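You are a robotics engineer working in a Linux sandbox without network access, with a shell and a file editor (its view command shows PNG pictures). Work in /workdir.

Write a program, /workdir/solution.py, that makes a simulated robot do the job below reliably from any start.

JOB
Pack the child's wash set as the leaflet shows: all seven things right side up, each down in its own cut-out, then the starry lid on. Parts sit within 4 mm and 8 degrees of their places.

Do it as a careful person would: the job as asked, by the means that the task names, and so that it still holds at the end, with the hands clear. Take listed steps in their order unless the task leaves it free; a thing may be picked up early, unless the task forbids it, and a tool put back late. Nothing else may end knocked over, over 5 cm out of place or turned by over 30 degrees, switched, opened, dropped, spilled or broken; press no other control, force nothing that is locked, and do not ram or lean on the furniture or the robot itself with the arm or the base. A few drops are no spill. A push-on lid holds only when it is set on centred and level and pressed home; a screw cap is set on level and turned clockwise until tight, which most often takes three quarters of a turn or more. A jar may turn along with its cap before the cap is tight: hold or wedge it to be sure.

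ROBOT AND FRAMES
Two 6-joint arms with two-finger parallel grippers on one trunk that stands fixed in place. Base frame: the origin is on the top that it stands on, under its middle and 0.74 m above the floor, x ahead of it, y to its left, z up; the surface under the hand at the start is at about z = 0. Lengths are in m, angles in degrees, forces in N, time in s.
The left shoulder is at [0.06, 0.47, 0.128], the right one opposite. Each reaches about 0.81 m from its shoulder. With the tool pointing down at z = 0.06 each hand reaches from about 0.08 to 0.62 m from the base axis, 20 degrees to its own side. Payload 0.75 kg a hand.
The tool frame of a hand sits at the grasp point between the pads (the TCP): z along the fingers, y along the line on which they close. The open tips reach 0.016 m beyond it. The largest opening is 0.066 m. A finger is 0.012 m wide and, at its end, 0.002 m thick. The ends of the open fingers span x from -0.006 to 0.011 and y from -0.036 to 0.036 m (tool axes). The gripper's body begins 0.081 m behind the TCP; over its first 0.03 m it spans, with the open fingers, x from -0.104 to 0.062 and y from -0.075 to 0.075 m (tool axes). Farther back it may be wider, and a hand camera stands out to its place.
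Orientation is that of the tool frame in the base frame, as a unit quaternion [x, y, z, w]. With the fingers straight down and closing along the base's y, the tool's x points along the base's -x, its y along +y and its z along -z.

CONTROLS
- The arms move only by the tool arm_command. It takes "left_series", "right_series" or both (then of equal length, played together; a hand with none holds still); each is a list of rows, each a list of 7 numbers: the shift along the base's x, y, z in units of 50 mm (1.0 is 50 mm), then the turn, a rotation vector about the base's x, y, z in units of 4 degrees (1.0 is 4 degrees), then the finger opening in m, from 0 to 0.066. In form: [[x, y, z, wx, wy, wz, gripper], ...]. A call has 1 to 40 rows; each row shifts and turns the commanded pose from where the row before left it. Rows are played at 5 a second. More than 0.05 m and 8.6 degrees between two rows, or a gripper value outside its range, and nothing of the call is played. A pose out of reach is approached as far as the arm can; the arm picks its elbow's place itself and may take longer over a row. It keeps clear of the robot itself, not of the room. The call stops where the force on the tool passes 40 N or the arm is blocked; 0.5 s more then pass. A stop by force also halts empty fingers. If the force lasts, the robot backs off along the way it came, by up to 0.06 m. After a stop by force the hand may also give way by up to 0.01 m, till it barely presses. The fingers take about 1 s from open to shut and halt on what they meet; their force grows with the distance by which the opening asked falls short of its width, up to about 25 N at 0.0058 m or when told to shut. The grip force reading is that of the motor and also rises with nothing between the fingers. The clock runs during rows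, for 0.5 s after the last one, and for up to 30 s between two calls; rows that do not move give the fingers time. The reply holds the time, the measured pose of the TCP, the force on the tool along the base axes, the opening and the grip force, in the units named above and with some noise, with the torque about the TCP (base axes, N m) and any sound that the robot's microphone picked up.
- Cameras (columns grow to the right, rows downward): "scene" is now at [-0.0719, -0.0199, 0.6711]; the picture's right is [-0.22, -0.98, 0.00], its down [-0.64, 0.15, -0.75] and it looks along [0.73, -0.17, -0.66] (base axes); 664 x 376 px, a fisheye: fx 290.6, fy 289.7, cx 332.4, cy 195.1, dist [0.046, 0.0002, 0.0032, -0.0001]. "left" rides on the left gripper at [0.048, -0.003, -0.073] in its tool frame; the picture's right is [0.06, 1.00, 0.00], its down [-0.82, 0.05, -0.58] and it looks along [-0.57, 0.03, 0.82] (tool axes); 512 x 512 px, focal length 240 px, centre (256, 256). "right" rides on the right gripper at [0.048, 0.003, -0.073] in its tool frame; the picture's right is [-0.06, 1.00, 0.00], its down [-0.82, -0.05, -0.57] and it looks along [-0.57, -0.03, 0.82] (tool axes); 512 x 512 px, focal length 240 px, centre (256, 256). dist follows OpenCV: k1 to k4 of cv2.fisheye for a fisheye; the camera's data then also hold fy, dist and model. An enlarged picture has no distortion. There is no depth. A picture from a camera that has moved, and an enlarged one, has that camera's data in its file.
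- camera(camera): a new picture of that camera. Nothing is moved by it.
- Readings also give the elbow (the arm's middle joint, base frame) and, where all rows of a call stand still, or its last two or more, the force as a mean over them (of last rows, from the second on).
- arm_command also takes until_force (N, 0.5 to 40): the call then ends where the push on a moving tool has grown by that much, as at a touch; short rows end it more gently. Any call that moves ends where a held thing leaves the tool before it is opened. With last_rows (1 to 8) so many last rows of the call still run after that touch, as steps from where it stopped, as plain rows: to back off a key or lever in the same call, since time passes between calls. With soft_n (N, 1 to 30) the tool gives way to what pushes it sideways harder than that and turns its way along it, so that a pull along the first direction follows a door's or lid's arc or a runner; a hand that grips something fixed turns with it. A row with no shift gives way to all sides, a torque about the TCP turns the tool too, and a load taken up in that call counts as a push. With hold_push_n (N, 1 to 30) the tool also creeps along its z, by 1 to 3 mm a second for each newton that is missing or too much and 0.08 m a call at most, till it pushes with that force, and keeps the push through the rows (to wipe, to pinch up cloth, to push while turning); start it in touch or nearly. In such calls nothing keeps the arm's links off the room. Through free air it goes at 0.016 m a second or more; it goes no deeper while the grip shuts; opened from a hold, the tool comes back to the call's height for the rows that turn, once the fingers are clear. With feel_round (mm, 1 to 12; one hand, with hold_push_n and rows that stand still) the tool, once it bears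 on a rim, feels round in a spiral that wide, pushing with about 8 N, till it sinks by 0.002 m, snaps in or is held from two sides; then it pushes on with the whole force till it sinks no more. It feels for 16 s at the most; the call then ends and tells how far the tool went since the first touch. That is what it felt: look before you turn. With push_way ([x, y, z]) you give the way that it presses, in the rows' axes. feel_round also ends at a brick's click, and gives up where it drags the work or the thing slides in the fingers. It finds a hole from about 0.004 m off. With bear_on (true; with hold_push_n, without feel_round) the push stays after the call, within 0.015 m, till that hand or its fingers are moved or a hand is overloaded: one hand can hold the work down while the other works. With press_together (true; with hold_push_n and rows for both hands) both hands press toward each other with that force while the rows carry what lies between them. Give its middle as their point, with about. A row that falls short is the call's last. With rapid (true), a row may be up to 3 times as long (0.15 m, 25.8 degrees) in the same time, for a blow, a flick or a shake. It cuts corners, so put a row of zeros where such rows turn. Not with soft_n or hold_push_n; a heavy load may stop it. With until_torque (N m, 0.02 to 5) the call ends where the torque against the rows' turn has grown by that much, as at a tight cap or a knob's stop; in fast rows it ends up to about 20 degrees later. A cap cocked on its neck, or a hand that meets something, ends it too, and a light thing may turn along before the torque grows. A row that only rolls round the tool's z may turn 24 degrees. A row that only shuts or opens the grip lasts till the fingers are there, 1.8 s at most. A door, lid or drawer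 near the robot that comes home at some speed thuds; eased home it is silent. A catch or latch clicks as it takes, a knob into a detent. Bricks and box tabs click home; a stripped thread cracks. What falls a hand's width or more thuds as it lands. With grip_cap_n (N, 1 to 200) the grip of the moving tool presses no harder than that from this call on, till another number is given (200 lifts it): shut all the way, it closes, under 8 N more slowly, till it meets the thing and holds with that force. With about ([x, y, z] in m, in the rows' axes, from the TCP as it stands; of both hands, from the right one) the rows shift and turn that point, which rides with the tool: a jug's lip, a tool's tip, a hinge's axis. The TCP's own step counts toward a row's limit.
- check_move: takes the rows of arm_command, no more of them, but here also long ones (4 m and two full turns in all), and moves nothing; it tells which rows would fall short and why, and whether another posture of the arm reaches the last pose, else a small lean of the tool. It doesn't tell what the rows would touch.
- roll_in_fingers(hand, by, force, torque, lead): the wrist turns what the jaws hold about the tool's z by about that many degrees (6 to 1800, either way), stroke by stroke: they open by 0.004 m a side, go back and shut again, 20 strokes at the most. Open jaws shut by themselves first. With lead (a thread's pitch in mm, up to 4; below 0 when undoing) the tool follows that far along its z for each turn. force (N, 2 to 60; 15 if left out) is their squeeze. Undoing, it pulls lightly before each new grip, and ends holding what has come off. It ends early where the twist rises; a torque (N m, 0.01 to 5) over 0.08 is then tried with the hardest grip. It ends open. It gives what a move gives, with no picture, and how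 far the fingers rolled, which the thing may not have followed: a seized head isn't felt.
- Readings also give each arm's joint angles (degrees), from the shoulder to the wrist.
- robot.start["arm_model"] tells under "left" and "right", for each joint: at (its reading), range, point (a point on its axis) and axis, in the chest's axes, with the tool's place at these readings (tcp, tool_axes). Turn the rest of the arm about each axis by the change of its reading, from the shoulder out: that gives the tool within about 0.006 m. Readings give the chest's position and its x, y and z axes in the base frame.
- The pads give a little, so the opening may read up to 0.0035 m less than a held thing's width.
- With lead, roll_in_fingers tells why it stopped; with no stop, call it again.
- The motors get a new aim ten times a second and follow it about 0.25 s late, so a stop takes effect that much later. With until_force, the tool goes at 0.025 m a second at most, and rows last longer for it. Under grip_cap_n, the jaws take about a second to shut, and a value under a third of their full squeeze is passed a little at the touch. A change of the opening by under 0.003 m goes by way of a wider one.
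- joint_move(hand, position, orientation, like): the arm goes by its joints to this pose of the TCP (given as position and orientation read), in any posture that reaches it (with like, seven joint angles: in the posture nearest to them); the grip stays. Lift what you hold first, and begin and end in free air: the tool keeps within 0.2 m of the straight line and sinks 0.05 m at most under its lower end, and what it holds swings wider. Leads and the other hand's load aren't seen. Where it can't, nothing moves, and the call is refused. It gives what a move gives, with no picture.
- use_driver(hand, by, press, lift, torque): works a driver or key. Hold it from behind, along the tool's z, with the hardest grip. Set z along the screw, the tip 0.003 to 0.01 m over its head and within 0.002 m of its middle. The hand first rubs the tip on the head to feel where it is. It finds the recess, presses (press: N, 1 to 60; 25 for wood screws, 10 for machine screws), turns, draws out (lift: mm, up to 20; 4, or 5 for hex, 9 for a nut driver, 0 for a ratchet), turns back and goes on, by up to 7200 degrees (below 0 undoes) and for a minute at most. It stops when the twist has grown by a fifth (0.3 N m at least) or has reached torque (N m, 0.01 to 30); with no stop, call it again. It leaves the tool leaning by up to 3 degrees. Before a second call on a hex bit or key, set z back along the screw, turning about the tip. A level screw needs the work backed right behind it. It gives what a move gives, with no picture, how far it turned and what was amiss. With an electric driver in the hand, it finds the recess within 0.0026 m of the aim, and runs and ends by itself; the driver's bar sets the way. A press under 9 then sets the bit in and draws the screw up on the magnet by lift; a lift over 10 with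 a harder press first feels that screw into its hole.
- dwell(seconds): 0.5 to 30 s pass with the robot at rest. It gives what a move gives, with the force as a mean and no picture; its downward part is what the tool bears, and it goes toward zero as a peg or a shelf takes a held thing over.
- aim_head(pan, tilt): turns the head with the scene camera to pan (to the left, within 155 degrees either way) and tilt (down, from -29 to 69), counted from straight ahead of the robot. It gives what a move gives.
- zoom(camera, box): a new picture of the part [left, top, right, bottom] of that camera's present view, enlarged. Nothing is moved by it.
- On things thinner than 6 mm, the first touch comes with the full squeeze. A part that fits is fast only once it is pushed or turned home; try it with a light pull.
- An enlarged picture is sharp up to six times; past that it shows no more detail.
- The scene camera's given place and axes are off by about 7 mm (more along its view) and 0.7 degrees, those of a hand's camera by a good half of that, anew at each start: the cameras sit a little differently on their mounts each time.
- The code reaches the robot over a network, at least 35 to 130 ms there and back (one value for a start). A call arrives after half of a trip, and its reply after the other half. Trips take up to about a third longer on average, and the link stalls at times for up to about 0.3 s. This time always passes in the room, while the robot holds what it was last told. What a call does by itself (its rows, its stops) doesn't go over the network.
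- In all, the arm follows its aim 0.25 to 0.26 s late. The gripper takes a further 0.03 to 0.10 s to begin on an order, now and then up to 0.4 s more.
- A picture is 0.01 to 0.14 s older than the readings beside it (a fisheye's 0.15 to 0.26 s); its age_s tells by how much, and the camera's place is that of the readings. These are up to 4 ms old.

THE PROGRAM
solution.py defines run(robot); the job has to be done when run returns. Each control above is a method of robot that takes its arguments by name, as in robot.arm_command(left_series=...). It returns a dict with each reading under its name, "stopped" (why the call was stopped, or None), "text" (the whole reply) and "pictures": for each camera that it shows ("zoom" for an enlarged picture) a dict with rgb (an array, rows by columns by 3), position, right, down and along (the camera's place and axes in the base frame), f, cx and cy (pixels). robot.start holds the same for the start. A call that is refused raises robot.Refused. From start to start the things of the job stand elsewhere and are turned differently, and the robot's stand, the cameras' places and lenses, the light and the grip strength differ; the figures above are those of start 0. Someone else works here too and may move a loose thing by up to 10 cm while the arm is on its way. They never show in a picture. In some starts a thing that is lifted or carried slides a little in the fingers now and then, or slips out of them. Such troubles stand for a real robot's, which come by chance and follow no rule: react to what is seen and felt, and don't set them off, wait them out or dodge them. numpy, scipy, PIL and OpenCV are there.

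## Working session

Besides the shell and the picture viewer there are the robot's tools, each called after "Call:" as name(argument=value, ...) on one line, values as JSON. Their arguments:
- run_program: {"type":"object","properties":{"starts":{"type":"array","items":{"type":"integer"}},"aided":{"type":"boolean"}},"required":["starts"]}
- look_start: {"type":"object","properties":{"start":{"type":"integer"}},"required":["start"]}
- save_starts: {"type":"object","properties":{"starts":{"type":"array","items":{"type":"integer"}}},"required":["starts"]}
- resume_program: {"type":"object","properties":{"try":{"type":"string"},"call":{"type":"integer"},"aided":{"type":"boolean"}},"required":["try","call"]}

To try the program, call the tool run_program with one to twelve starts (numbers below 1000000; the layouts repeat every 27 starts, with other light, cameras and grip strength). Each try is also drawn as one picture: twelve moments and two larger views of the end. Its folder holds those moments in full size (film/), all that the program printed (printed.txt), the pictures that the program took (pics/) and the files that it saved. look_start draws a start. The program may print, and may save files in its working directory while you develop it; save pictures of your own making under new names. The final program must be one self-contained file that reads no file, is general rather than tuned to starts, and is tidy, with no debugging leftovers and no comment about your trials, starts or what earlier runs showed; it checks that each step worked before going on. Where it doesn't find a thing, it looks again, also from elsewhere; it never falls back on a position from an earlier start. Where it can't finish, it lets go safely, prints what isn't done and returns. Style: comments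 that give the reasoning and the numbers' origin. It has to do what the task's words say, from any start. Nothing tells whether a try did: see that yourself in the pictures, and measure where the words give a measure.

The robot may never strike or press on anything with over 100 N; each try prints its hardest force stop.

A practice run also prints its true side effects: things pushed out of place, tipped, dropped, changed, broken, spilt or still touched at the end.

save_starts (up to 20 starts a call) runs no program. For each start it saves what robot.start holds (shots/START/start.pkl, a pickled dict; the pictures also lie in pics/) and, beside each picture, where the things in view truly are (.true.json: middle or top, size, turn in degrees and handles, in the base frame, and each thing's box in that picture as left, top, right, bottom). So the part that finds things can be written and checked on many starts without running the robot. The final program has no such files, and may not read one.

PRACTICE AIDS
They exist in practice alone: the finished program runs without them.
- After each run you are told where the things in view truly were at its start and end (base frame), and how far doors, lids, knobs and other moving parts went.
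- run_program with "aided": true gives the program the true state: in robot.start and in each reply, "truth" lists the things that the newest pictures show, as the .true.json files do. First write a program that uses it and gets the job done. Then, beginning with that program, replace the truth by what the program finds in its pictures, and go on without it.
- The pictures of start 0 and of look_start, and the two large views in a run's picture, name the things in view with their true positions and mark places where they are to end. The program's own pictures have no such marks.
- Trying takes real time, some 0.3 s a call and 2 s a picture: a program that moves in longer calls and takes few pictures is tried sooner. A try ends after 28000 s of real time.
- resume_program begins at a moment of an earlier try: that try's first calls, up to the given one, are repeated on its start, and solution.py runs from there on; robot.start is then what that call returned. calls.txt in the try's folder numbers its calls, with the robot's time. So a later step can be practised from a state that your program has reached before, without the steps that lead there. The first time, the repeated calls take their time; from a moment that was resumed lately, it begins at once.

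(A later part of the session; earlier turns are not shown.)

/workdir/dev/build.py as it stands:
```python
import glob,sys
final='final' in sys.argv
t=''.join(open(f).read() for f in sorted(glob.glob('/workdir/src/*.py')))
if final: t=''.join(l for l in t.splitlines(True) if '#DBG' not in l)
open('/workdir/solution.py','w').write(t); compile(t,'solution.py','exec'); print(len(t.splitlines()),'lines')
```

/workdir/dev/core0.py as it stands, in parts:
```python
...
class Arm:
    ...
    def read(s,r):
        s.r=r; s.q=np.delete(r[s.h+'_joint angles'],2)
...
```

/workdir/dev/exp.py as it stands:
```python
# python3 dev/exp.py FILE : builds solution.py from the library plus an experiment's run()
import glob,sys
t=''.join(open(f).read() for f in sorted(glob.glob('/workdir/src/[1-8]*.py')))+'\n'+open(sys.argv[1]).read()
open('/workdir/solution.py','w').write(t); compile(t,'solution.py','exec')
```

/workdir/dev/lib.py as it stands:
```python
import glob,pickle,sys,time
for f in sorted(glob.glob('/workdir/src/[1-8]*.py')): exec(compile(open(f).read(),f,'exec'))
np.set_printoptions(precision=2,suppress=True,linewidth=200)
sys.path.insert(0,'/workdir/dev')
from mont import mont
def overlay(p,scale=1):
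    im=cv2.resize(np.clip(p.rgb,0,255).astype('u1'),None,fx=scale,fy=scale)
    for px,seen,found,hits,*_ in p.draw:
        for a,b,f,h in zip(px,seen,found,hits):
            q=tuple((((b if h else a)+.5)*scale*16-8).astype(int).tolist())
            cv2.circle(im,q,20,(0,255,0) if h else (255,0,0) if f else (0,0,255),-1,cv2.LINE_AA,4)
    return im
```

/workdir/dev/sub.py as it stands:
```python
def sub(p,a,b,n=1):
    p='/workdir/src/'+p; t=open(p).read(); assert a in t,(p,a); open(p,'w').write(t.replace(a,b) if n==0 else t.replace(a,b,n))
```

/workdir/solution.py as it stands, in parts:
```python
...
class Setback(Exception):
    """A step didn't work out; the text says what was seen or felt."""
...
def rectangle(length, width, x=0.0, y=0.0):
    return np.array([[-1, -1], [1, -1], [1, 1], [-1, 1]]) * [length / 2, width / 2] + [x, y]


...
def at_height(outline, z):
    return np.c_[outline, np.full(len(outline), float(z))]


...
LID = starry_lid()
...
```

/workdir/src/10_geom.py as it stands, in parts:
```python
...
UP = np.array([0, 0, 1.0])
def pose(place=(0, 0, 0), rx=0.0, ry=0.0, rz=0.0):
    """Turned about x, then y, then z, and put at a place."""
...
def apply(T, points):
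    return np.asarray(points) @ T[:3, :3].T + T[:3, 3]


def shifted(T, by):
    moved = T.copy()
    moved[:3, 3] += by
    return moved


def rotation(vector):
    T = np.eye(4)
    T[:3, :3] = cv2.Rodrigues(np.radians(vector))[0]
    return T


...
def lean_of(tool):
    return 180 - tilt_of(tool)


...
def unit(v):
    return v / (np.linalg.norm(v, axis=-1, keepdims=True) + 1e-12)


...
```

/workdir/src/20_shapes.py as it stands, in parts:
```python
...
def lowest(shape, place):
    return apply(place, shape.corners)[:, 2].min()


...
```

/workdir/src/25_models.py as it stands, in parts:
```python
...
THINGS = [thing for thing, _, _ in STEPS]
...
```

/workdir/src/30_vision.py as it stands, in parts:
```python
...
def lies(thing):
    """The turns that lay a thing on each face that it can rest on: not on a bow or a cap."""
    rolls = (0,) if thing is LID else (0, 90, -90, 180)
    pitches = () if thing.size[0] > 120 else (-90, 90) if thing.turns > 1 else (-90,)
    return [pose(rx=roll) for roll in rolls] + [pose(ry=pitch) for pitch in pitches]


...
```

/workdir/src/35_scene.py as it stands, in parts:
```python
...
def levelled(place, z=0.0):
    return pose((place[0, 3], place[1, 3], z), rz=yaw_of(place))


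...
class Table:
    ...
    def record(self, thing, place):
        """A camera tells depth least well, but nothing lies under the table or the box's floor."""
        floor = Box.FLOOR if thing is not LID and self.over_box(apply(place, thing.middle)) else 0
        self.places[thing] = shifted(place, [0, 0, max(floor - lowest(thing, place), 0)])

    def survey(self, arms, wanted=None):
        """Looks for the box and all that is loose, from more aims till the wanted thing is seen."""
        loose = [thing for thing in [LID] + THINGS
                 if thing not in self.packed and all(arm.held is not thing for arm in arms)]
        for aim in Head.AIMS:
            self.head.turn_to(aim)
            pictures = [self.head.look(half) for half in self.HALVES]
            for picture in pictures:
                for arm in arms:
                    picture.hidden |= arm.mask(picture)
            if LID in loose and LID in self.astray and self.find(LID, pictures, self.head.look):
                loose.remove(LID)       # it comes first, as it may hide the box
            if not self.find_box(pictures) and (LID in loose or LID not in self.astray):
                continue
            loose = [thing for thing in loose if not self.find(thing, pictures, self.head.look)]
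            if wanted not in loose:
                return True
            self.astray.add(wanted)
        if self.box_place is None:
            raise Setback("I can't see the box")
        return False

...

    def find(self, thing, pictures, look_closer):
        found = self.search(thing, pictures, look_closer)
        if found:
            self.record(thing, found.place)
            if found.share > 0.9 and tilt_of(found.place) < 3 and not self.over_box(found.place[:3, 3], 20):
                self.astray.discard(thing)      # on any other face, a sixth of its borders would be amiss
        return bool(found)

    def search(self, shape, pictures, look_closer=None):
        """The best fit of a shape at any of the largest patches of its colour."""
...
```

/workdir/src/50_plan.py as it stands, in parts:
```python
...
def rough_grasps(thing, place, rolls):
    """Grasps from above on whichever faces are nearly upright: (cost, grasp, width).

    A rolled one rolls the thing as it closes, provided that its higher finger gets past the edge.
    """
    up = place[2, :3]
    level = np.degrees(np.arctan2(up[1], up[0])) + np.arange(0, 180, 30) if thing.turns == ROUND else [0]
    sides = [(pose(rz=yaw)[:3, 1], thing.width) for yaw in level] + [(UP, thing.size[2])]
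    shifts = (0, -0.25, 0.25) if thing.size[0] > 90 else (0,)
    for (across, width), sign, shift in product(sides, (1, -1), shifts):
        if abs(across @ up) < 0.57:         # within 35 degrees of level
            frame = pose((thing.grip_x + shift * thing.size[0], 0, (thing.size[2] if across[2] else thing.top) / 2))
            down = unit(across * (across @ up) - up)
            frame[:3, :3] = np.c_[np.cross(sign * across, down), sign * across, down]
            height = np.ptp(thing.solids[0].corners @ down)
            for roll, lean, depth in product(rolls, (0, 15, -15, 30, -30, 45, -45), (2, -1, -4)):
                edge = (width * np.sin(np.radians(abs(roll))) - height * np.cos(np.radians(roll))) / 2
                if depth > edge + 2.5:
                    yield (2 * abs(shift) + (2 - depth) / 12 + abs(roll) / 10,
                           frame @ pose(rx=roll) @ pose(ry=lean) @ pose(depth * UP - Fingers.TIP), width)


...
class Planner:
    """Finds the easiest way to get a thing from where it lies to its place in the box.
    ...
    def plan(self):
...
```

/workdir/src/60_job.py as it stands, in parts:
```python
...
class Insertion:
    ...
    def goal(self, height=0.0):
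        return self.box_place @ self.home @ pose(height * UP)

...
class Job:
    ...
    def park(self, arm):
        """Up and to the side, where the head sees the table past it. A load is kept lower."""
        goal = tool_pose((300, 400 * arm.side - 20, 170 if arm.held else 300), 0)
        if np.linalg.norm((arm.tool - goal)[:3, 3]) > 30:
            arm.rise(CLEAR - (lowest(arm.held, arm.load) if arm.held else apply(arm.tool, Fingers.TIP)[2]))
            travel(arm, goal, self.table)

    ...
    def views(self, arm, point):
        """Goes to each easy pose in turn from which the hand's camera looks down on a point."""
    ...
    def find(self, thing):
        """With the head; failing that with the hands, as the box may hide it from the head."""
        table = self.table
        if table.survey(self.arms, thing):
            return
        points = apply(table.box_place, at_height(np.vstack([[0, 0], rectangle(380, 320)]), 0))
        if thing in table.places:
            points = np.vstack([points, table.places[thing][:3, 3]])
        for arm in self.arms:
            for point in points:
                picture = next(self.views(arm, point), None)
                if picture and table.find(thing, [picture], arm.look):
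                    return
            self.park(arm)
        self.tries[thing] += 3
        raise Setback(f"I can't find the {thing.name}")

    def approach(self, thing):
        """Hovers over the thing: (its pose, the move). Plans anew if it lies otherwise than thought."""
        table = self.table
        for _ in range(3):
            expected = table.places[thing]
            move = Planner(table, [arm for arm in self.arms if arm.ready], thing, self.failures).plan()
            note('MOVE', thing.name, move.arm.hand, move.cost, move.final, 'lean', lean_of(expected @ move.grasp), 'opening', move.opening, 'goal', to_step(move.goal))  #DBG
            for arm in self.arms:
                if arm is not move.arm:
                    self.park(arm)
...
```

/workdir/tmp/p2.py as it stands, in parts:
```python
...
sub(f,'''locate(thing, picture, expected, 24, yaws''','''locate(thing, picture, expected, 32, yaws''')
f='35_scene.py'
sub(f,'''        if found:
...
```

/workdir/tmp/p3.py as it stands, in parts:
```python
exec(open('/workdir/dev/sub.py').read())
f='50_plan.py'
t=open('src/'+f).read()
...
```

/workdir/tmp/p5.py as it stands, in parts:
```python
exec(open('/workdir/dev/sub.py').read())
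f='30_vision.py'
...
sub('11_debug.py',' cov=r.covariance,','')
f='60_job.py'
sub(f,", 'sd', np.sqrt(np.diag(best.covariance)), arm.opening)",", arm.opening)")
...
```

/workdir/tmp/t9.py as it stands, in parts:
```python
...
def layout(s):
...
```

```bash
cd /workdir; cat > tmp/t12.py <<'E'
exec(open('tmp/t9.py').read().split("if __name__")[0])
# a thing on each wrong face: how many moves till home?
for s in (13,5):
  for th in THINGS:
    o=[]
    for lie in lies(th)[1:]:
        t,arms=layout(s); P=levelled(t.places[th]); X=P@lie@pose(-th.middle); t.places[th]=shifted(X,-lowest(th,X)*UP); w=''
        try:
            for k in range(6):
                m=Planner(t,arms,th).plan()
                if m.final: w+='H'; break
                up=m.goal[2,:3]; w+='xyz'[abs(up).argmax()]+'-+'[int(up[abs(up).argmax()]>0)]
                # settle on the nearest face
                f=np.eye(3)[abs(up).argmax()]*np.sign(up[abs(up).argmax()]); ax=np.cross(m.goal[:3,:3]@f,UP); a=np.degrees(np.arcsin(np.linalg.norm(ax)))
                c=apply(m.goal,th.middle); X=pose(c)@rotation(unit(ax)*a)@pose(-c)@m.goal; t.places[th]=shifted(X,-lowest(th,X)*UP)
        except Setback as e: w+='FAIL'
        up=lie[2,:3]; o.append('xyz'[abs(up).argmax()]+'-+'[int(up[abs(up).argmax()]>0)]+':'+w)
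    print(s,th.name,' '.join(o),flush=True)
E
time python3 tmp/t12.py
```

```text
13 toothbrush carton y+:z+H y-:z+H z-:y-z+H
13 balm tin y+:z+H y-:z+H z-:y+z+H x+:z+H x-:z+H
13 tooth gel carton y+:z+H y-:z+H z-:x+z+H x+:z+H x-:z+H
13 shampoo y+:z+H y-:z+H z-:x+y-z+H x+:z+H
13 soap carton y+:z+H y-:z+H z-:x+z+H x+:z+H x-:z+H
13 cream tin y+:z+H y-:z+H z-:y-z+H x+:z+H x-:z+H
13 bath boat y+:z+z+H y-:z+H z-:y+z+H x+:z+H
5 toothbrush carton y+:z+H y-:z+H z-:y+z+H
5 balm tin y+:z+H y-:z+H z-:y+z+H x+:z+H x-:z+H
5 tooth gel carton y+:z+H y-:z+H z-:x-y+z+H x+:z+H x-:z+H
5 shampoo y+:z+H y-:z+H z-:x+z+H x+:z+H
5 soap carton y+:z+H y-:z+H z-:x-z+H x+:z+H x-:z+H
5 cream tin y+:z+H y-:z+H z-:y+z+H x+:z+H x-:z+H
5 bath boat y+:z+H y-:z+H z-:x+z+H x+:z+H
real	3m20.375s
user	3m19.423s
sys	0m0.171s
```

```bash
cd /workdir; python3 - <<'E'
exec(open('/workdir/dev/sub.py').read())
sub('60_job.py', '''        """With the head; failing that with the hands, as the box may hide it from the head."""
        table = self.table
        if table.survey(self.arms, thing):
            return
        points = apply(table.box_place, at_height(np.vstack([[0, 0], rectangle(380, 320)]), 0))
        if thing in table.places:
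            points = np.vstack([points, table.places[thing][:3, 3]])
        for arm in self.arms:
            for point in points:
                picture = next(self.views(arm, point), None)
                if picture and table.find(thing, [picture], arm.look):
                    return
            self.park(arm)
        self.tries[thing] += 3
        raise Setback(f"I can't find the {thing.name}")
''', '''        """With the head; failing that with the hands, as the box may hide it from the head.

        The hands also get every third turn while the head's sightings come to nothing.
        """
        table, surest = self.table, 0
        seen = table.survey(self.arms, thing)
        if seen and len(self.failures) % 3 < 2:
            return
        points = apply(table.box_place, at_height(np.vstack([[0, 0], rectangle(380, 320)]), 0))
        if thing in table.places:
            points = np.vstack([table.places[thing][:3, 3], points])
        for arm in self.arms:
            for point in points:
                picture = next(self.views(arm, point), None)
                found = picture and table.search(thing, [picture], arm.look)
                if found and found.share > surest:
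                    table.record(thing, found.place)
                    surest = found.share
                if surest > 0.7:
                    return
            self.park(arm)
        if not (seen or surest):
            self.tries[thing] += 3
            raise Setback(f"I can't find the {thing.name}")
''')
sub('35_scene.py', '''            if LID in loose and LID in self.astray and self.find(LID, pictures, self.head.look):''', '''            if LID in loose and LID in self.astray and self.find(LID, pictures):''')
sub('35_scene.py', '''if not self.find(thing, pictures, self.head.look)]''', '''if not self.find(thing, pictures)]''')
sub('35_scene.py', '''    def find(self, thing, pictures, look_closer):
        found = self.search(thing, pictures, look_closer)''', '''    def find(self, thing, pictures):
        found = self.search(thing, pictures, self.head.look)''')
E
python3 dev/exp.py tmp/e5.py; tail -3 solution.py
```

```text
    try: Job(robot).run()
    finally: print('time', CLOCK[0]); dbg_save()
SEED,NDROP=1,3
```

Call:
run_program(starts=[1,5,13,17,21,23], aided=true)

```text
start 1: the program ran to its end; ended at 864 s after 404 calls; force stops 0; side effects: none; picture: runs/027_start1/film.png
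truly, at the start (base frame, m): wash set box middle [0.297, -0.016, 0.024], turned 7.0 degrees; toothbrush carton middle [0.575, 0.303, 0.011], turned -92.0 degrees; balm tin middle [0.176, 0.385, 0.011], turned 147.0 degrees; tooth gel carton middle [0.526, 0.452, 0.013], turned -131.0 degrees; travel shampoo middle [0.392, 0.193, 0.013], turned -98.0 degrees; honey soap carton middle [0.315, 0.195, 0.012], turned 99.0 degrees; cream tin middle [0.505, 0.142, 0.012], turned 179.0 degrees; bath boat middle [0.365, 0.282, 0.02], turned -3.0 degrees; starry lid middle [0.309, -0.361, 0.024], turned -101.0 degrees; wash set leaflet middle [0.656, -0.045, 0.133], turned -91.0 degrees
truly, at the end (base frame, m): wash set box middle [0.298, -0.016, 0.024], turned 8.0 degrees; tooth gel carton middle [0.237, -0.011, 0.017], turned 8.0 degrees; travel shampoo middle [0.359, -0.002, 0.017], turned 8.0 degrees; honey soap carton middle [0.224, -0.08, 0.016], turned -172.0 degrees; cream tin middle [0.303, -0.068, 0.016], turned 128.0 degrees; starry lid middle [0.299, -0.015, 0.054], turned 8.0 degrees
Setback: the balm tin isn't down in its place.
DROP tooth gel carton [([0.454, 0.179, 0.013], 0)]
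Setback: dropped.
Setback: I can't make out how the tooth gel carton lies.
Setback: I can't make out how the tooth gel carton lies.
DROP soap carton [([0.276, 0.113, 0.031], 90)]
Setback: dropped.
Setback: I can't make out how the soap carton lies.
Setback: the left arm was stopped: stopped in row 23 (left hand): the held thing left the tool; the commanded pose is now the measured one.
DROP lid [([0.335, -0.128, 0.062], 14)]
Setback: dropped.
The set is packed and the lid is on.
time 864.1

start 5: the program ran to its end; ended at 542 s after 289 calls; force stops 0; side effects: none; picture: runs/027_start5/film.png
truly, at the start (base frame, m): wash set box middle [0.371, 0.053, 0.024], turned 180.0 degrees; toothbrush carton middle [0.55, 0.368, 0.011], turned -142.0 degrees; balm tin middle [0.142, 0.086, 0.011], turned 5.0 degrees; tooth gel carton middle [0.359, 0.417, 0.013], turned -56.0 degrees; travel shampoo middle [0.363, 0.277, 0.013], turned -104.0 degrees; honey soap carton middle [0.343, 0.527, 0.012], turned 143.0 degrees; cream tin middle [0.245, 0.228, 0.012], turned -98.0 degrees; bath boat middle [0.253, 0.438, 0.02], turned 71.0 degrees; starry lid middle [0.251, -0.233, 0.024], turned 143.0 degrees; wash set leaflet middle [0.655, 0.055, 0.133], turned -91.0 degrees
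truly, at the end (base frame, m): wash set box middle [0.371, 0.051, 0.024], turned -180.0 degrees; toothbrush carton middle [0.403, -0.016, 0.015], turned 180.0 degrees; balm tin middle [0.278, -0.011, 0.015], turned 128.0 degrees; tooth gel carton middle [0.43, 0.038, 0.017], turned 0.0 degrees; travel shampoo middle [0.307, 0.045, 0.017], turned -180.0 degrees; honey soap carton middle [0.454, 0.103, 0.016], turned -179.0 degrees; cream tin middle [0.374, 0.103, 0.016], turned -126.0 degrees; bath boat middle [0.312, 0.224, 0.017], turned 179.0 degrees; starry lid middle [0.251, -0.233, 0.024], turned 143.0 degrees; centre column middle [0.23, -0.745, 0.052], turned -90.0 degrees
DROP shampoo [([0.36, 0.209, 0.013], 0)]
Setback: dropped.
DROP bath boat [([0.297, 0.103, 0.02], 157)]
Setback: dropped.
Setback: no hand can get at the bath boat and its place.
Setback: no hand can get at the bath boat and its place.
Setback: no hand can get at the bath boat and its place.
Setback: no hand can get at the bath boat and its place.
Setback: no hand can get at the bath boat and its place.
Setback: no hand can get at the bath boat and its place.
Setback: no hand can get at the bath boat and its place.
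Setback: no hand can get at the bath boat and its place.
Setback: no hand can get at the bath boat and its place.
Setback: no hand can get at the bath boat and its place.
Setback: no hand can get at the bath boat and its place.
Setback: no hand can get at the bath boat and its place.
Setback: no hand can get at the bath boat and its place.
Setback: no hand can get at the bath boat and its place.
Not done: bath boat, lid.
time 386.3

start 13: the program ran to its end; ended at 572 s after 391 calls; force stops 0; side effects: none; picture: runs/027_start13/film.png
truly, at the start (base frame, m): wash set box middle [0.242, 0.054, 0.024], turned 86.0 degrees; toothbrush carton middle [0.635, 0.29, 0.011], turned 70.0 degrees; balm tin middle [0.483, 0.136, 0.011], turned -43.0 degrees; tooth gel carton middle [0.444, 0.237, 0.013], turned -93.0 degrees; travel shampoo middle [0.444, 0.459, 0.013], turned -1.0 degrees; honey soap carton middle [0.427, 0.056, 0.012], turned 50.0 degrees; cream tin middle [0.309, 0.34, 0.012], turned -61.0 degrees; bath boat middle [0.484, -0.083, 0.02], turned -35.0 degrees; starry lid middle [0.354, -0.361, 0.024], turned 76.0 degrees; centre column middle [0.23, -0.845, 0.052], turned -90.0 degrees; carousel leaflet middle [0.459, -0.935, 0.133], turned -90.0 degrees
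truly, at the end (base frame, m): wash set box middle [0.242, 0.048, 0.024], turned 85.0 degrees; tooth gel carton middle [0.224, -0.01, 0.017], turned 85.0 degrees; travel shampoo middle [0.24, 0.112, 0.017], turned 85.0 degrees; honey soap carton middle [0.287, -0.04, 0.016], turned -95.0 degrees; cream tin middle [0.293, 0.042, 0.016], turned -39.0 degrees; bath boat middle [0.303, 0.119, 0.024], turned 85.0 degrees; starry lid middle [0.243, 0.049, 0.054], turned 85.0 degrees
DROP tooth gel carton [([0.401, 0.166, 0.013], 0)]
Setback: dropped.
DROP soap carton [([0.281, -0.013, 0.027], 180)]
Setback: dropped.
DROP lid [([0.35, -0.357, 0.024], 0)]
Setback: dropped.
The set is packed and the lid is on.
time 572.0

start 17: the program ran to its end; ended at 517 s after 326 calls; force stops 0; side effects: none; picture: runs/027_start17/film.png
truly, at the start (base frame, m): wash set box middle [0.318, 0.078, 0.024], turned -85.0 degrees; toothbrush carton middle [0.441, 0.367, 0.011], turned -93.0 degrees; balm tin middle [0.221, 0.41, 0.011], turned -98.0 degrees; tooth gel carton middle [0.124, 0.183, 0.013], turned -171.0 degrees; travel shampoo middle [0.326, 0.317, 0.013], turned -174.0 degrees; honey soap carton middle [0.614, 0.454, 0.012], turned -171.0 degrees; cream tin middle [0.306, 0.413, 0.012], turned 115.0 degrees; bath boat middle [0.48, -0.003, 0.02], turned 179.0 degrees; starry lid middle [0.307, -0.247, 0.024], turned 70.0 degrees; centre column middle [0.23, -0.745, 0.052], turned -90.0 degrees; carousel leaflet middle [0.459, -0.835, 0.133], turned -90.0 degrees
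truly, at the end (base frame, m): wash set box middle [0.319, 0.076, 0.024], turned -85.0 degrees; toothbrush carton middle [0.383, 0.114, 0.015], turned 96.0 degrees; balm tin middle [0.39, -0.013, 0.015], turned 71.0 degrees; tooth gel carton middle [0.329, 0.137, 0.017], turned 95.0 degrees; travel shampoo middle [0.33, 0.014, 0.017], turned -85.0 degrees; honey soap carton middle [0.262, 0.154, 0.016], turned 95.0 degrees; cream tin middle [0.268, 0.076, 0.016], turned 103.0 degrees; bath boat middle [0.271, -0.005, 0.024], turned -85.0 degrees; starry lid middle [0.321, 0.078, 0.054], turned -85.0 degrees; centre column middle [0.23, -0.745, 0.052], turned -90.0 degrees
DROP toothbrush carton [([0.384, 0.147, 0.038], 17)]
Setback: dropped.
DROP shampoo [([0.331, 0.032, 0.023], 9)]
Setback: dropped.
DROP soap carton [([0.391, 0.319, 0.012], 0)]
Setback: dropped.
The set is packed and the lid is on.
time 516.7

start 21: the program ran to its end; ended at 611 s after 381 calls; force stops 0; side effects: none; picture: runs/027_start21/film.png
truly, at the start (base frame, m): wash set box middle [0.387, 0.107, 0.024], turned 8.0 degrees; toothbrush carton middle [0.537, 0.392, 0.011], turned -48.0 degrees; balm tin middle [0.158, 0.234, 0.011], turned -75.0 degrees; tooth gel carton middle [0.383, 0.428, 0.013], turned -95.0 degrees; travel shampoo middle [0.081, 0.253, 0.013], turned 61.0 degrees; honey soap carton middle [0.311, 0.472, 0.012], turned 55.0 degrees; cream tin middle [0.104, 0.081, 0.012], turned 29.0 degrees; bath boat middle [0.234, 0.31, 0.02], turned 82.0 degrees; starry lid middle [0.336, -0.271, 0.024], turned 110.0 degrees; wash set leaflet middle [0.653, 0.064, 0.133], turned -92.0 degrees
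truly, at the end (base frame, m): wash set box middle [0.393, 0.104, 0.024], turned 8.0 degrees; toothbrush carton middle [0.35, 0.165, 0.015], turned 8.0 degrees; balm tin middle [0.477, 0.178, 0.015], turned -172.0 degrees; travel shampoo middle [0.455, 0.118, 0.017], turned 8.0 degrees; cream tin middle [0.397, 0.052, 0.016], turned -52.0 degrees; bath boat middle [0.476, 0.059, 0.024], turned 8.0 degrees; starry lid middle [0.393, 0.104, 0.054], turned 8.0 degrees; centre column middle [0.23, -0.745, 0.052], turned -90.0 degrees
Setback: I lost sight of the balm tin.
DROP shampoo [([0.222, 0.08, 0.02], 90)]
Setback: dropped.
DROP soap carton [([0.362, 0.259, 0.012], 180)]
Setback: dropped.
DROP bath boat [([0.3, 0.242, 0.02], 0)]
Setback: dropped.
The set is packed and the lid is on.
time 610.4

start 23: the program ran to its end; ended at 967 s after 482 calls; force stops 0; side effects: none; picture: runs/027_start23/film.png
truly, at the start (base frame, m): wash set box middle [0.261, -0.048, 0.024], turned 164.0 degrees; toothbrush carton middle [0.568, 0.184, 0.011], turned -179.0 degrees; balm tin middle [0.432, 0.365, 0.011], turned -164.0 degrees; tooth gel carton middle [0.328, 0.23, 0.013], turned -128.0 degrees; travel shampoo middle [0.496, 0.045, 0.013], turned 62.0 degrees; honey soap carton middle [0.241, 0.38, 0.012], turned -39.0 degrees; cream tin middle [0.151, 0.182, 0.012], turned 119.0 degrees; bath boat middle [0.502, 0.377, 0.02], turned -135.0 degrees; starry lid middle [0.316, -0.365, 0.024], turned -99.0 degrees; wash set leaflet middle [0.662, -0.091, 0.133], turned -89.0 degrees
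truly, at the end (base frame, m): wash set box middle [0.306, -0.086, 0.024], turned 165.0 degrees; toothbrush carton middle [0.321, -0.159, 0.015], turned 164.0 degrees; balm tin middle [0.197, -0.122, 0.015], turned -97.0 degrees; tooth gel carton middle [0.359, -0.117, 0.017], turned 165.0 degrees; travel shampoo middle [0.244, -0.077, 0.017], turned 165.0 degrees; honey soap carton middle [0.398, -0.059, 0.016], turned -15.0 degrees; cream tin middle [0.284, 0.158, 0.012], turned -6.0 degrees; bath boat middle [0.247, -0.014, 0.024], turned 165.0 degrees; starry lid middle [0.316, -0.365, 0.024], turned -99.0 degrees
Setback: the box isn't where it was.
DROP balm tin [([0.324, 0.058, 0.011], 0)]
Setback: dropped.
DROP soap carton [([0.256, 0.219, 0.012], 0)]
Setback: dropped.
DROP cream tin [([0.25, 0.046, 0.024], 90)]
Setback: dropped.
Setback: I can't make out how the cream tin lies.
Setback: I can't make out how the cream tin lies.
Setback: I can't make out how the cream tin lies.
Setback: I can't make out how the cream tin lies.
Setback: I can't make out how the cream tin lies.
Setback: I can't make out how the cream tin lies.
Setback: I can't make out how the cream tin lies.
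Setback: I can't make out how the cream tin lies.
Setback: I can't find the cream tin.
Setback: I can't find the cream tin.
Not done: cream tin, lid.
time 966.9
```

```bash
cd /workdir; grep -v -E "settle" runs/027_start5/log.txt | awk '$1>290' | grep -v -E "search (lid|box)" | head -60; echo; grep -v -E "settle|search" runs/027_start1/log.txt | grep -n -B14 -A12 "isn't down" | cut -c1-170; echo;  grep -v -E "settle|search" runs/027_start21/log.txt | grep -n -B6 -A8 "lost sight" | cut -c1-170
```

```text
 293.8 held cream tin 0.79 19 [-0.0 0.1 0.1 0.2 0.2 0.0] 46.10
 293.8 box 0.77 74 [-0.1 0.0 0.3 -0.0 0.2 -0.2]
 293.8   lined 0.57 [0.2 -0.6 -0.3 0.3 -0.1 -0.0]
 296.0 held cream tin 0.79 19 [3.4 -5.8 -5.4 2.7 1.5 -0.0] 46.10
 296.0 box 0.60 53 [-0.2 0.0 0.1 -0.0 0.1 0.1]
 296.0   lowered 0.41 [3.9 -5.5 -1.9 3.3 2.2 0.1] [-6.1, 7.3, 4.7]
 300.4 box sight 0.00 0.92 142 [-0.3 0.2 -0.1 -0.2 0.1 -0.0]
 300.4 seat cream tin 0.86 31 [0.8 -0.3 -1.2 0.5 -0.1 -0.1]
 300.4 travel left [300.0 380.0 300.0] gap 30.75 of 8 rows 15
 304.8 search bath boat 0.76 0.85 99 [245.1 442.4 12.4] 70.65 tilt 0.11
 304.8 MOVE bath boat left 0.73 True lean 0.11 opening 54 goal [288.8 109.8 5.0 -0.0 -0.0 -179.5]
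 304.8 travel left [242.1 433.5 93.1] gap 11.05 of 8 rows 18
 311.3 sight bath boat 0.88 1.00 113 [-1.4 -1.6 -0.1 -0.0 0.1 -0.0]
 313.3 track bath boat 1.00 113 [0.8 0.2 0.6 0.5 -0.6 0.0]
 316.5 track bath boat 0.87 92 [0.5 -0.3 0.0 0.1 -1.1 0.1]
 318.2 gripped bath boat 34.70 [0.8 0.8 -1.0 0.5 -1.1 0.1]
 320.2 held bath boat 0.74 64 [0.4 0.2 -0.4 0.3 -1.2 -0.0] 34.70
 320.2 travel left [298.4 109.9 94.7] gap 15.92 of 8 rows 18
 328.0 DROP bath boat [([0.297, 0.103, 0.02], 157)]
 328.0 SETBACK dropped
 330.7 travel left [300.0 380.0 300.0] gap 37.16 of 8 rows 14
 334.6 search bath boat 0.89 0.89 74 [290.8 109.6 25.5] 168.21 tilt 157.70
 334.6 MOVE bath boat left 16.20 False lean 10.64 opening 54 goal [299.3 250.4 29.9 12.0 150.2 -83.0]
 334.6 travel left [303.8 122.2 110.9] gap 39.91 of 8 rows 13
 361.3 sight bath boat 0.96 0.93 56 [1.4 0.2 0.7 -2.7 -1.8 0.2]
 361.3 box sight 0.00 0.91 181 [0.2 -1.0 -0.5 -0.3 -0.3 0.1]
 361.3 seat bath boat 0.97 58 [2.4 -2.8 32.9 -165.3 20.1 29.9]
 364.1 track bath boat 0.92 55 [0.0 -0.1 0.1 0.2 0.2 0.0]
 365.8 track bath boat 1.00 60 [-0.2 0.0 0.2 0.5 0.3 0.3]
 367.5 gripped bath boat 35.10 [-1.0 -0.7 -0.3 0.5 0.2 0.3]
 369.5 held bath boat 1.00 43 [-0.1 -0.0 -0.5 0.4 1.4 -0.2] 35.10
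 369.5 travel left [313.6 254.2 101.6] gap 11.85 of 8 rows 9
 372.6 held bath boat 1.00 43 [0.3 -0.0 -0.1 0.4 0.4 -0.3] 35.10
 376.1   down 8.00 1.09
 377.5   down 2.00 1.05
 379.0   down -4.00 3.99
 383.0 travel left [300.0 380.0 300.0] gap 62.82 of 8 rows 11
 386.3 search bath boat 0.87 1.00 74 [309.2 235.7 16.9] 179.09 tilt 130.90
 386.3 SETBACK no hand can get at the bath boat and its place
 386.3 search bath boat 0.87 1.00 74 [309.2 235.7 16.9] 179.08 tilt 130.89
 386.3 SETBACK no hand can get at the bath boat and its place
 386.3 search bath boat 0.87 1.00 74 [309.1 235.7 16.9] 179.07 tilt 130.89
 386.3 SETBACK no hand can get at the bath boat and its place
 386.3 search bath boat 0.87 1.00 74 [309.1 235.7 16.9] 179.08 tilt 130.90
 386.3 SETBACK no hand can get at the bath boat and its place
 386.3 search bath boat 0.87 1.00 74 [309.1 235.6 16.9] 179.09 tilt 130.89
 386.3 SETBACK no hand can get at the bath boat and its place
 386.3 search bath boat 0.87 1.00 74 [309.1 235.6 17.0] 179.08 tilt 130.90
 386.3 SETBACK no hand can get at the bath boat and its place
 386.3 search bath boat 0.87 1.00 74 [309.1 235.7 16.9] 179.08 tilt 130.90
 386.3 SETBACK no hand can get at the bath boat and its place
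 386.3 search bath boat 0.87 1.00 74 [309.1 235.7 16.9] 179.09 tilt 130.89
 386.3 SETBACK no hand can get at the bath boat and its place
 386.3 search bath boat 0.87 1.00 74 [309.1 235.6 17.0] 179.09 tilt 130.89
 386.3 SETBACK no hand can get at the bath boat and its place
 386.3 search bath boat 0.87 1.00 74 [309.1 235.7 16.9] 179.08 tilt 130.90
 386.3 SETBACK no hand can get at the bath boat and its place
 386.3 search bath boat 0.87 1.00 74 [309.1 235.6 16.9] 179.08 tilt 130.90
 386.3 SETBACK no hand can get at the bath boat and its place
 386.3 search bath boat 0.87 1.00 74 [309.1 235.6 17.0] 179.09 tilt 130.89

47- 105.7 held balm tin 0.95 21 [0.2 -0.1 -0.8 0.0 0.1 -0.0] 32.70
48- 105.7 box sight 0.00 0.95 297 [2.0 1.1 -3.6 -1.0 -1.5 -0.3]
49- 105.7   lined 1.76 [1.8 0.3 46.8 -1.8 0.2 0.5]
50- 107.6 held balm tin 0.95 21 [0.0 -0.1 0.1 0.0 -0.0 0.0] 32.70
51- 107.6 box 0.97 102 [-0.1 -1.5 0.2 -0.0 0.0 0.2]
52- 107.6   lined 0.83 [0.2 0.8 1.1 -0.2 0.3 -0.1]
53- 110.3 held balm tin 0.95 21 [0.0 -0.0 0.0 0.0 0.0 0.0] 32.70
54- 110.3 box 0.98 104 [-0.1 -0.0 -0.1 0.0 -0.0 0.0]
55- 110.3   lined 0.38 [0.4 0.1 0.2 -0.4 0.6 0.1]
56- 112.4 held balm tin 0.86 19 [-0.0 -0.1 -0.3 0.0 -0.0 0.0] 32.30
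57- 112.4 box 1.00 125 [-0.3 -0.3 -0.1 0.0 -0.1 -0.1]
58- 112.4   lowered 1.25 [0.7 0.4 0.5 -1.2 1.2 0.2] [-4.1, 8.0, 1.5]
59- 115.8 box sight 0.00 0.99 152 [0.8 -1.5 0.3 -0.0 0.1 -0.3]
60- 115.8 seat balm tin 0.94 30 [-0.1 0.0 3.6 -0.2 0.2 0.3]
61: 115.8 SETBACK the balm tin isn't down in its place
62- 115.8 travel left [300.0 380.0 300.0] gap 26.79 of 8 rows 24
63- 121.9 MOVE balm tin left 0.49 True lean 8.06 opening 52 goal [379.4 51.9 5.0 0.0 0.0 21.8]
64- 121.9 travel left [371.6 46.5 93.2] gap 26.98 of 8 rows 18
65- 131.5 sight balm tin 0.76 0.83 30 [8.1 -5.9 -12.4 -2.5 -4.0 0.1]
66- 131.5 box sight 0.00 0.94 338 [2.1 0.3 -2.7 -0.3 -1.3 -0.0]
67- 131.5 seat balm tin 0.92 33 [0.8 -1.8 -2.4 -1.4 -3.2 2.9]
68- 131.5 travel left [300.0 380.0 300.0] gap 31.91 of 8 rows 18
69- 136.8 MOVE tooth gel carton left 0.11 True lean 0.36 opening 48 goal [232.3 -15.1 5.0 -0.0 -0.0 -173.2]
70- 136.8 travel left [529.6 450.7 93.4] gap 29.99 of 8 rows 13
71- 143.2 sight tooth gel carton 0.89 1.00 92 [1.8 -1.0 0.2 0.3 0.4 0.2]
72- 146.6 track tooth gel carton 1.00 92 [0.2 -0.8 0.3 0.3 -0.1 0.2]
73- 148.3 track tooth gel carton 1.00 92 [0.2 -0.4 0.1 0.3 -0.0 0.1]

37-  77.8 seat toothbrush carton 0.95 103 [-1.5 0.1 -1.5 -0.5 -0.6 0.1]
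38-  77.8 travel left [300.0 380.0 300.0] gap 33.91 of 8 rows 12
39-  81.5 MOVE balm tin left 0.43 True lean 7.98 opening 52 goal [470.3 186.7 5.0 0.0 0.0 -67.3]
40-  81.5 travel left [157.7 231.4 93.2] gap 53.08 of 8 rows 11
41-  87.7 sight balm tin 0.82 1.00 36 [-1.4 3.0 -0.3 0.4 0.1 0.6]
42-  91.0 track balm tin 0.00 0 [0.0 0.0 0.0 0.0 0.0 0.0]
43:  91.0 SETBACK I lost sight of the balm tin
44-  92.8 travel left [300.0 380.0 300.0] gap 50.44 of 8 rows 12
45-  96.2 MOVE balm tin left 0.44 True lean 8.02 opening 52 goal [470.3 186.7 5.0 -0.0 -0.0 -97.3]
46-  96.2 travel left [119.3 192.3 93.2] gap 53.08 of 8 rows 13
47- 103.0 sight balm tin 0.82 1.00 36 [-2.4 0.9 -0.1 -0.2 0.3 -6.7]
48- 105.1 track balm tin 0.89 32 [0.1 0.1 0.2 -0.1 -0.1 -0.1]
49- 107.9 track balm tin 0.86 31 [0.0 0.1 0.0 -0.2 -0.2 -0.1]
50- 109.5 gripped balm tin 32.50 [-0.2 -0.7 0.4 -0.6 -0.2 -0.2]
51- 111.5 held balm tin 0.96 24 [0.8 -0.4 -0.1 -0.6 -1.1 -0.1] 32.50
```

```bash
cd /workdir; grep -v -E "settle" runs/027_start23/log.txt | grep -v -E "search (lid|box|bath)" | sed -n '/DROP cream/,$p' | cut -c1-170 | head -70
```

```text
 458.0 DROP cream tin [([0.25, 0.046, 0.024], 90)]
 458.0 SETBACK dropped
 460.5 travel left [300.0 380.0 300.0] gap 25.14 of 8 rows 20
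 465.5 search cream tin 0.72 0.70 16 [266.1 42.3 21.5] 163.68 tilt 91.07
 465.5 MOVE cream tin left 4.25 False lean 45.00 opening 66 goal [300.0 160.0 0.0 -0.0 -0.0 -119.7]
 465.5 travel left [268.4 50.1 101.9] gap 22.99 of 8 rows 27
 480.0 sight cream tin 0.42 0.85 17 [-3.1 1.9 36.3 -175.1 0.5 1.1]
 480.0 MOVE cream tin left 5.68 False lean 30.00 opening 66 goal [301.6 159.1 3.6 -8.2 -4.7 60.1]
 480.0 travel left [271.4 48.6 103.5] gap 18.59 of 8 rows 30
 490.3 sight cream tin 0.39 0.76 16 [7.2 7.6 31.6 172.5 -1.3 -0.4]
 490.3 MOVE cream tin left 3.98 False lean 45.00 opening 66 goal [300.0 160.0 0.0 -0.0 -0.0 -118.5]
 490.3 travel left [265.8 55.1 101.6] gap 19.00 of 8 rows 30
 502.3 sight cream tin 0.74 0.90 18 [-7.4 1.3 32.0 6.3 179.1 13.5]
 502.3 SETBACK I can't make out how the cream tin lies
 502.3 travel left [300.0 380.0 300.0] gap 23.92 of 8 rows 27
 510.1 search cream tin 0.71 0.70 16 [266.0 42.3 21.7] 163.67 tilt 91.08
 510.1 MOVE cream tin left 4.26 False lean 45.00 opening 66 goal [300.0 160.0 0.0 -0.0 -0.0 -119.8]
 510.1 travel left [268.3 50.1 101.9] gap 23.37 of 8 rows 27
 521.8 sight cream tin 0.44 0.90 18 [-3.0 2.0 36.5 -175.1 -0.0 0.6]
 521.8 MOVE cream tin left 5.76 False lean 30.00 opening 66 goal [301.6 159.1 3.6 -8.2 -4.7 59.6]
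 521.8 travel left [271.2 48.8 103.5] gap 18.57 of 8 rows 30
 531.8 sight cream tin 0.39 0.71 15 [6.9 8.2 31.7 172.2 -0.4 -0.3]
 531.8 MOVE cream tin left 3.96 False lean 45.00 opening 66 goal [300.0 160.0 0.0 -0.0 -0.0 -119.2]
 531.8 travel left [265.8 55.0 101.6] gap 18.89 of 8 rows 30
 543.4 sight cream tin 0.38 0.64 23 [-10.2 -15.1 7.0 -50.2 -98.9 -106.8]
 543.4 SETBACK I can't make out how the cream tin lies
 543.4 travel left [300.0 380.0 300.0] gap 23.92 of 8 rows 27
 551.2 search cream tin 0.35 0.74 17 [270.8 43.1 13.3] 163.44 tilt 90.69
 551.2 MOVE cream tin left 4.19 False lean 45.00 opening 66 goal [300.0 160.0 0.0 -0.0 -0.0 -118.4]
 551.2 travel left [273.1 50.9 101.9] gap 23.16 of 8 rows 27
 562.4 sight cream tin 0.44 0.95 19 [1.4 2.0 34.5 -175.2 -2.2 1.3]
 562.4 MOVE cream tin left 5.65 False lean 30.00 opening 66 goal [301.7 159.0 3.9 -8.4 -5.3 55.4]
 562.4 travel left [271.5 48.9 103.8] gap 18.84 of 8 rows 30
 571.5 sight cream tin 0.40 0.71 15 [6.6 8.7 31.1 172.3 5.8 -0.2]
 571.5 MOVE cream tin left 3.92 False lean 45.00 opening 66 goal [300.0 160.0 0.0 -0.0 -0.0 -123.1]
 571.5 travel left [266.0 55.8 101.6] gap 18.91 of 8 rows 30
 581.4 sight cream tin 0.41 0.85 17 [-7.3 1.1 32.0 -172.7 2.3 0.7]
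 581.4 SETBACK I can't make out how the cream tin lies
 581.4 travel left [300.0 380.0 300.0] gap 23.92 of 8 rows 27
 588.2 search cream tin 0.71 0.70 16 [266.1 42.3 21.4] 163.68 tilt 91.08
 588.2 MOVE cream tin left 4.25 False lean 45.00 opening 66 goal [300.0 160.0 0.0 -0.0 -0.0 -119.7]
 588.2 travel left [268.4 50.1 101.9] gap 23.25 of 8 rows 27
 599.4 sight cream tin 0.45 0.85 17 [-3.2 2.1 36.4 -175.5 0.2 0.6]
 599.4 MOVE cream tin left 5.81 False lean 30.00 opening 66 goal [301.7 159.0 3.8 -8.6 -4.9 59.9]
 599.4 travel left [271.4 48.7 103.4] gap 18.75 of 8 rows 30
 608.9 sight cream tin 0.40 0.76 16 [7.3 8.1 31.1 172.2 -0.9 -0.1]
 608.9 MOVE cream tin left 3.92 False lean 45.00 opening 66 goal [300.0 160.0 0.0 -0.0 -0.0 -118.8]
 608.9 travel left [265.9 55.6 101.6] gap 19.21 of 8 rows 30
 618.9 sight cream tin 0.38 0.64 23 [-10.4 -15.0 6.7 -26.7 -119.3 -124.7]
 618.9 SETBACK I can't make out how the cream tin lies
 618.9 travel left [300.0 380.0 300.0] gap 23.92 of 8 rows 27
 626.6 search cream tin 0.72 0.70 16 [266.1 42.3 21.5] 163.67 tilt 91.11
 626.6 MOVE cream tin left 4.26 False lean 45.00 opening 66 goal [300.0 160.0 0.0 -0.0 -0.0 -119.7]
 626.6 travel left [268.4 50.1 101.9] gap 22.35 of 8 rows 27
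 638.1 sight cream tin 0.44 0.90 18 [-2.8 2.6 37.4 -176.5 -0.8 1.8]
 638.1 MOVE cream tin left 5.65 False lean 30.00 opening 66 goal [301.9 158.9 4.2 -9.4 -5.6 58.3]
 638.1 travel left [271.6 49.7 103.4] gap 19.29 of 8 rows 30
 646.9 sight cream tin 0.39 0.71 15 [7.1 8.3 32.4 173.2 0.4 -1.2]
 646.9 MOVE cream tin left 3.92 False lean 45.00 opening 66 goal [300.0 160.0 0.0 -0.0 -0.0 -119.0]
 646.9 travel left [265.9 55.3 101.6] gap 19.37 of 8 rows 30
 657.5 sight cream tin 0.44 0.67 24 [-10.4 -14.5 7.3 -4.8 115.5 116.4]
 657.5 SETBACK I can't make out how the cream tin lies
 657.5 travel left [300.0 380.0 300.0] gap 23.92 of 8 rows 27
 664.9 search cream tin 0.71 0.70 16 [266.1 42.3 21.6] 163.68 tilt 91.07
 664.9 MOVE cream tin left 4.25 False lean 45.00 opening 66 goal [300.0 160.0 0.0 -0.0 -0.0 -119.7]
 664.9 travel left [268.3 50.1 101.9] gap 22.90 of 8 rows 27
 675.6 sight cream tin 0.42 0.86 18 [-2.9 2.6 37.3 -176.9 -0.3 2.0]
 675.6 MOVE cream tin left 5.75 False lean 30.00 opening 66 goal [301.9 158.9 4.3 -9.8 -5.7 59.1]
 675.6 travel left [271.7 49.5 103.3] gap 19.22 of 8 rows 30
 684.5 sight cream tin 0.40 0.76 16 [6.9 8.1 32.1 173.6 -0.2 -1.3]
```

```bash
cd /workdir; python3 - <<'E'
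exec(open('/workdir/dev/sub.py').read())
sub('50_plan.py', '''        if abs(across @ up) < 0.57:         # within 35 degrees of level''', '''        if abs(across @ up) < 0.77:         # within 50 degrees of level, as some pair always is''')
sub('50_plan.py', '''Grasps from above on whichever faces are nearly upright: (cost, grasp, width).''', '''Grasps from above on whichever faces stand steeply enough: (cost, grasp, width).''')
E
python3 dev/build.py; cat > tmp/t13.py <<'E'
exec(open('tmp/t9.py').read().split("if __name__")[0])
th=THINGS[-1]
for yaw in (179,90,30):
  for roll in (131,-131,157):
    t,arms=layout(5); X=pose((312,224,0),rx=roll,rz=yaw)@pose(-th.middle); t.places[th]=shifted(X,-lowest(th,X)*UP)
    t0=time.time()
    try:
        m=Planner(t,arms,th).plan(); T=t.places[th]@m.grasp
        print(yaw,roll,m.cost,m.width,m.opening,'lean',lean_of(T),'y',T[:3,1],'goal up',m.goal[2,:3],time.time()-t0)
    except Setback as e: print(yaw,roll,e)
E
python3 tmp/t13.py
```

```text
2209 lines
179 131 11.743882271121354 39.0 47 lean 41.00000000008731 y [ 0.01  0.75 -0.66] goal up [0.   0.56 0.83] 0.745309591293335
179 -131 17.05256620940419 36 44 lean 55.37772006300848 y [ 0.01  0.66 -0.75] goal up [ 0.97  0.   -0.26] 0.7726156711578369
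179 157 13.638817771203572 36 44 lean 49.39086802282546 y [-0.02 -0.92 -0.39] goal up [1. 0. 0.] 0.9397609233856201
90 131 12.715852086515461 39.0 47 lean 41.00000000008731 y [ 0.75 -0.   -0.66] goal up [0.   0.56 0.83] 0.5157730579376221
90 -131 13.359522791875936 39.0 53 lean 11.00000000026003 y [ 0.98 -0.    0.19] goal up [ 0.   -0.56  0.83] 2.734898567199707
90 157 14.540016128044645 36 44 lean 49.39086802282546 y [-0.92  0.   -0.39] goal up [1. 0. 0.] 0.6712768077850342
30 131 16.600410702846236 36 44 lean 55.37772006300848 y [ 0.33 -0.57  0.75] goal up [ 0.97  0.   -0.26] 0.6402895450592041
30 -131 11.829869619378895 39.0 47 lean 41.00000000008731 y [-0.38  0.65 -0.66] goal up [ 0.   -0.56  0.83] 0.4343733787536621
30 157 13.050328634125393 36 54 lean 49.39086802282546 y [-0.46  0.8  -0.39] goal up [1. 0. 0.] 0.848283052444458
```

```bash
cd /workdir; python3 dev/exp.py tmp/e5.py; tail -1 solution.py
```

```text
SEED,NDROP=1,3
```

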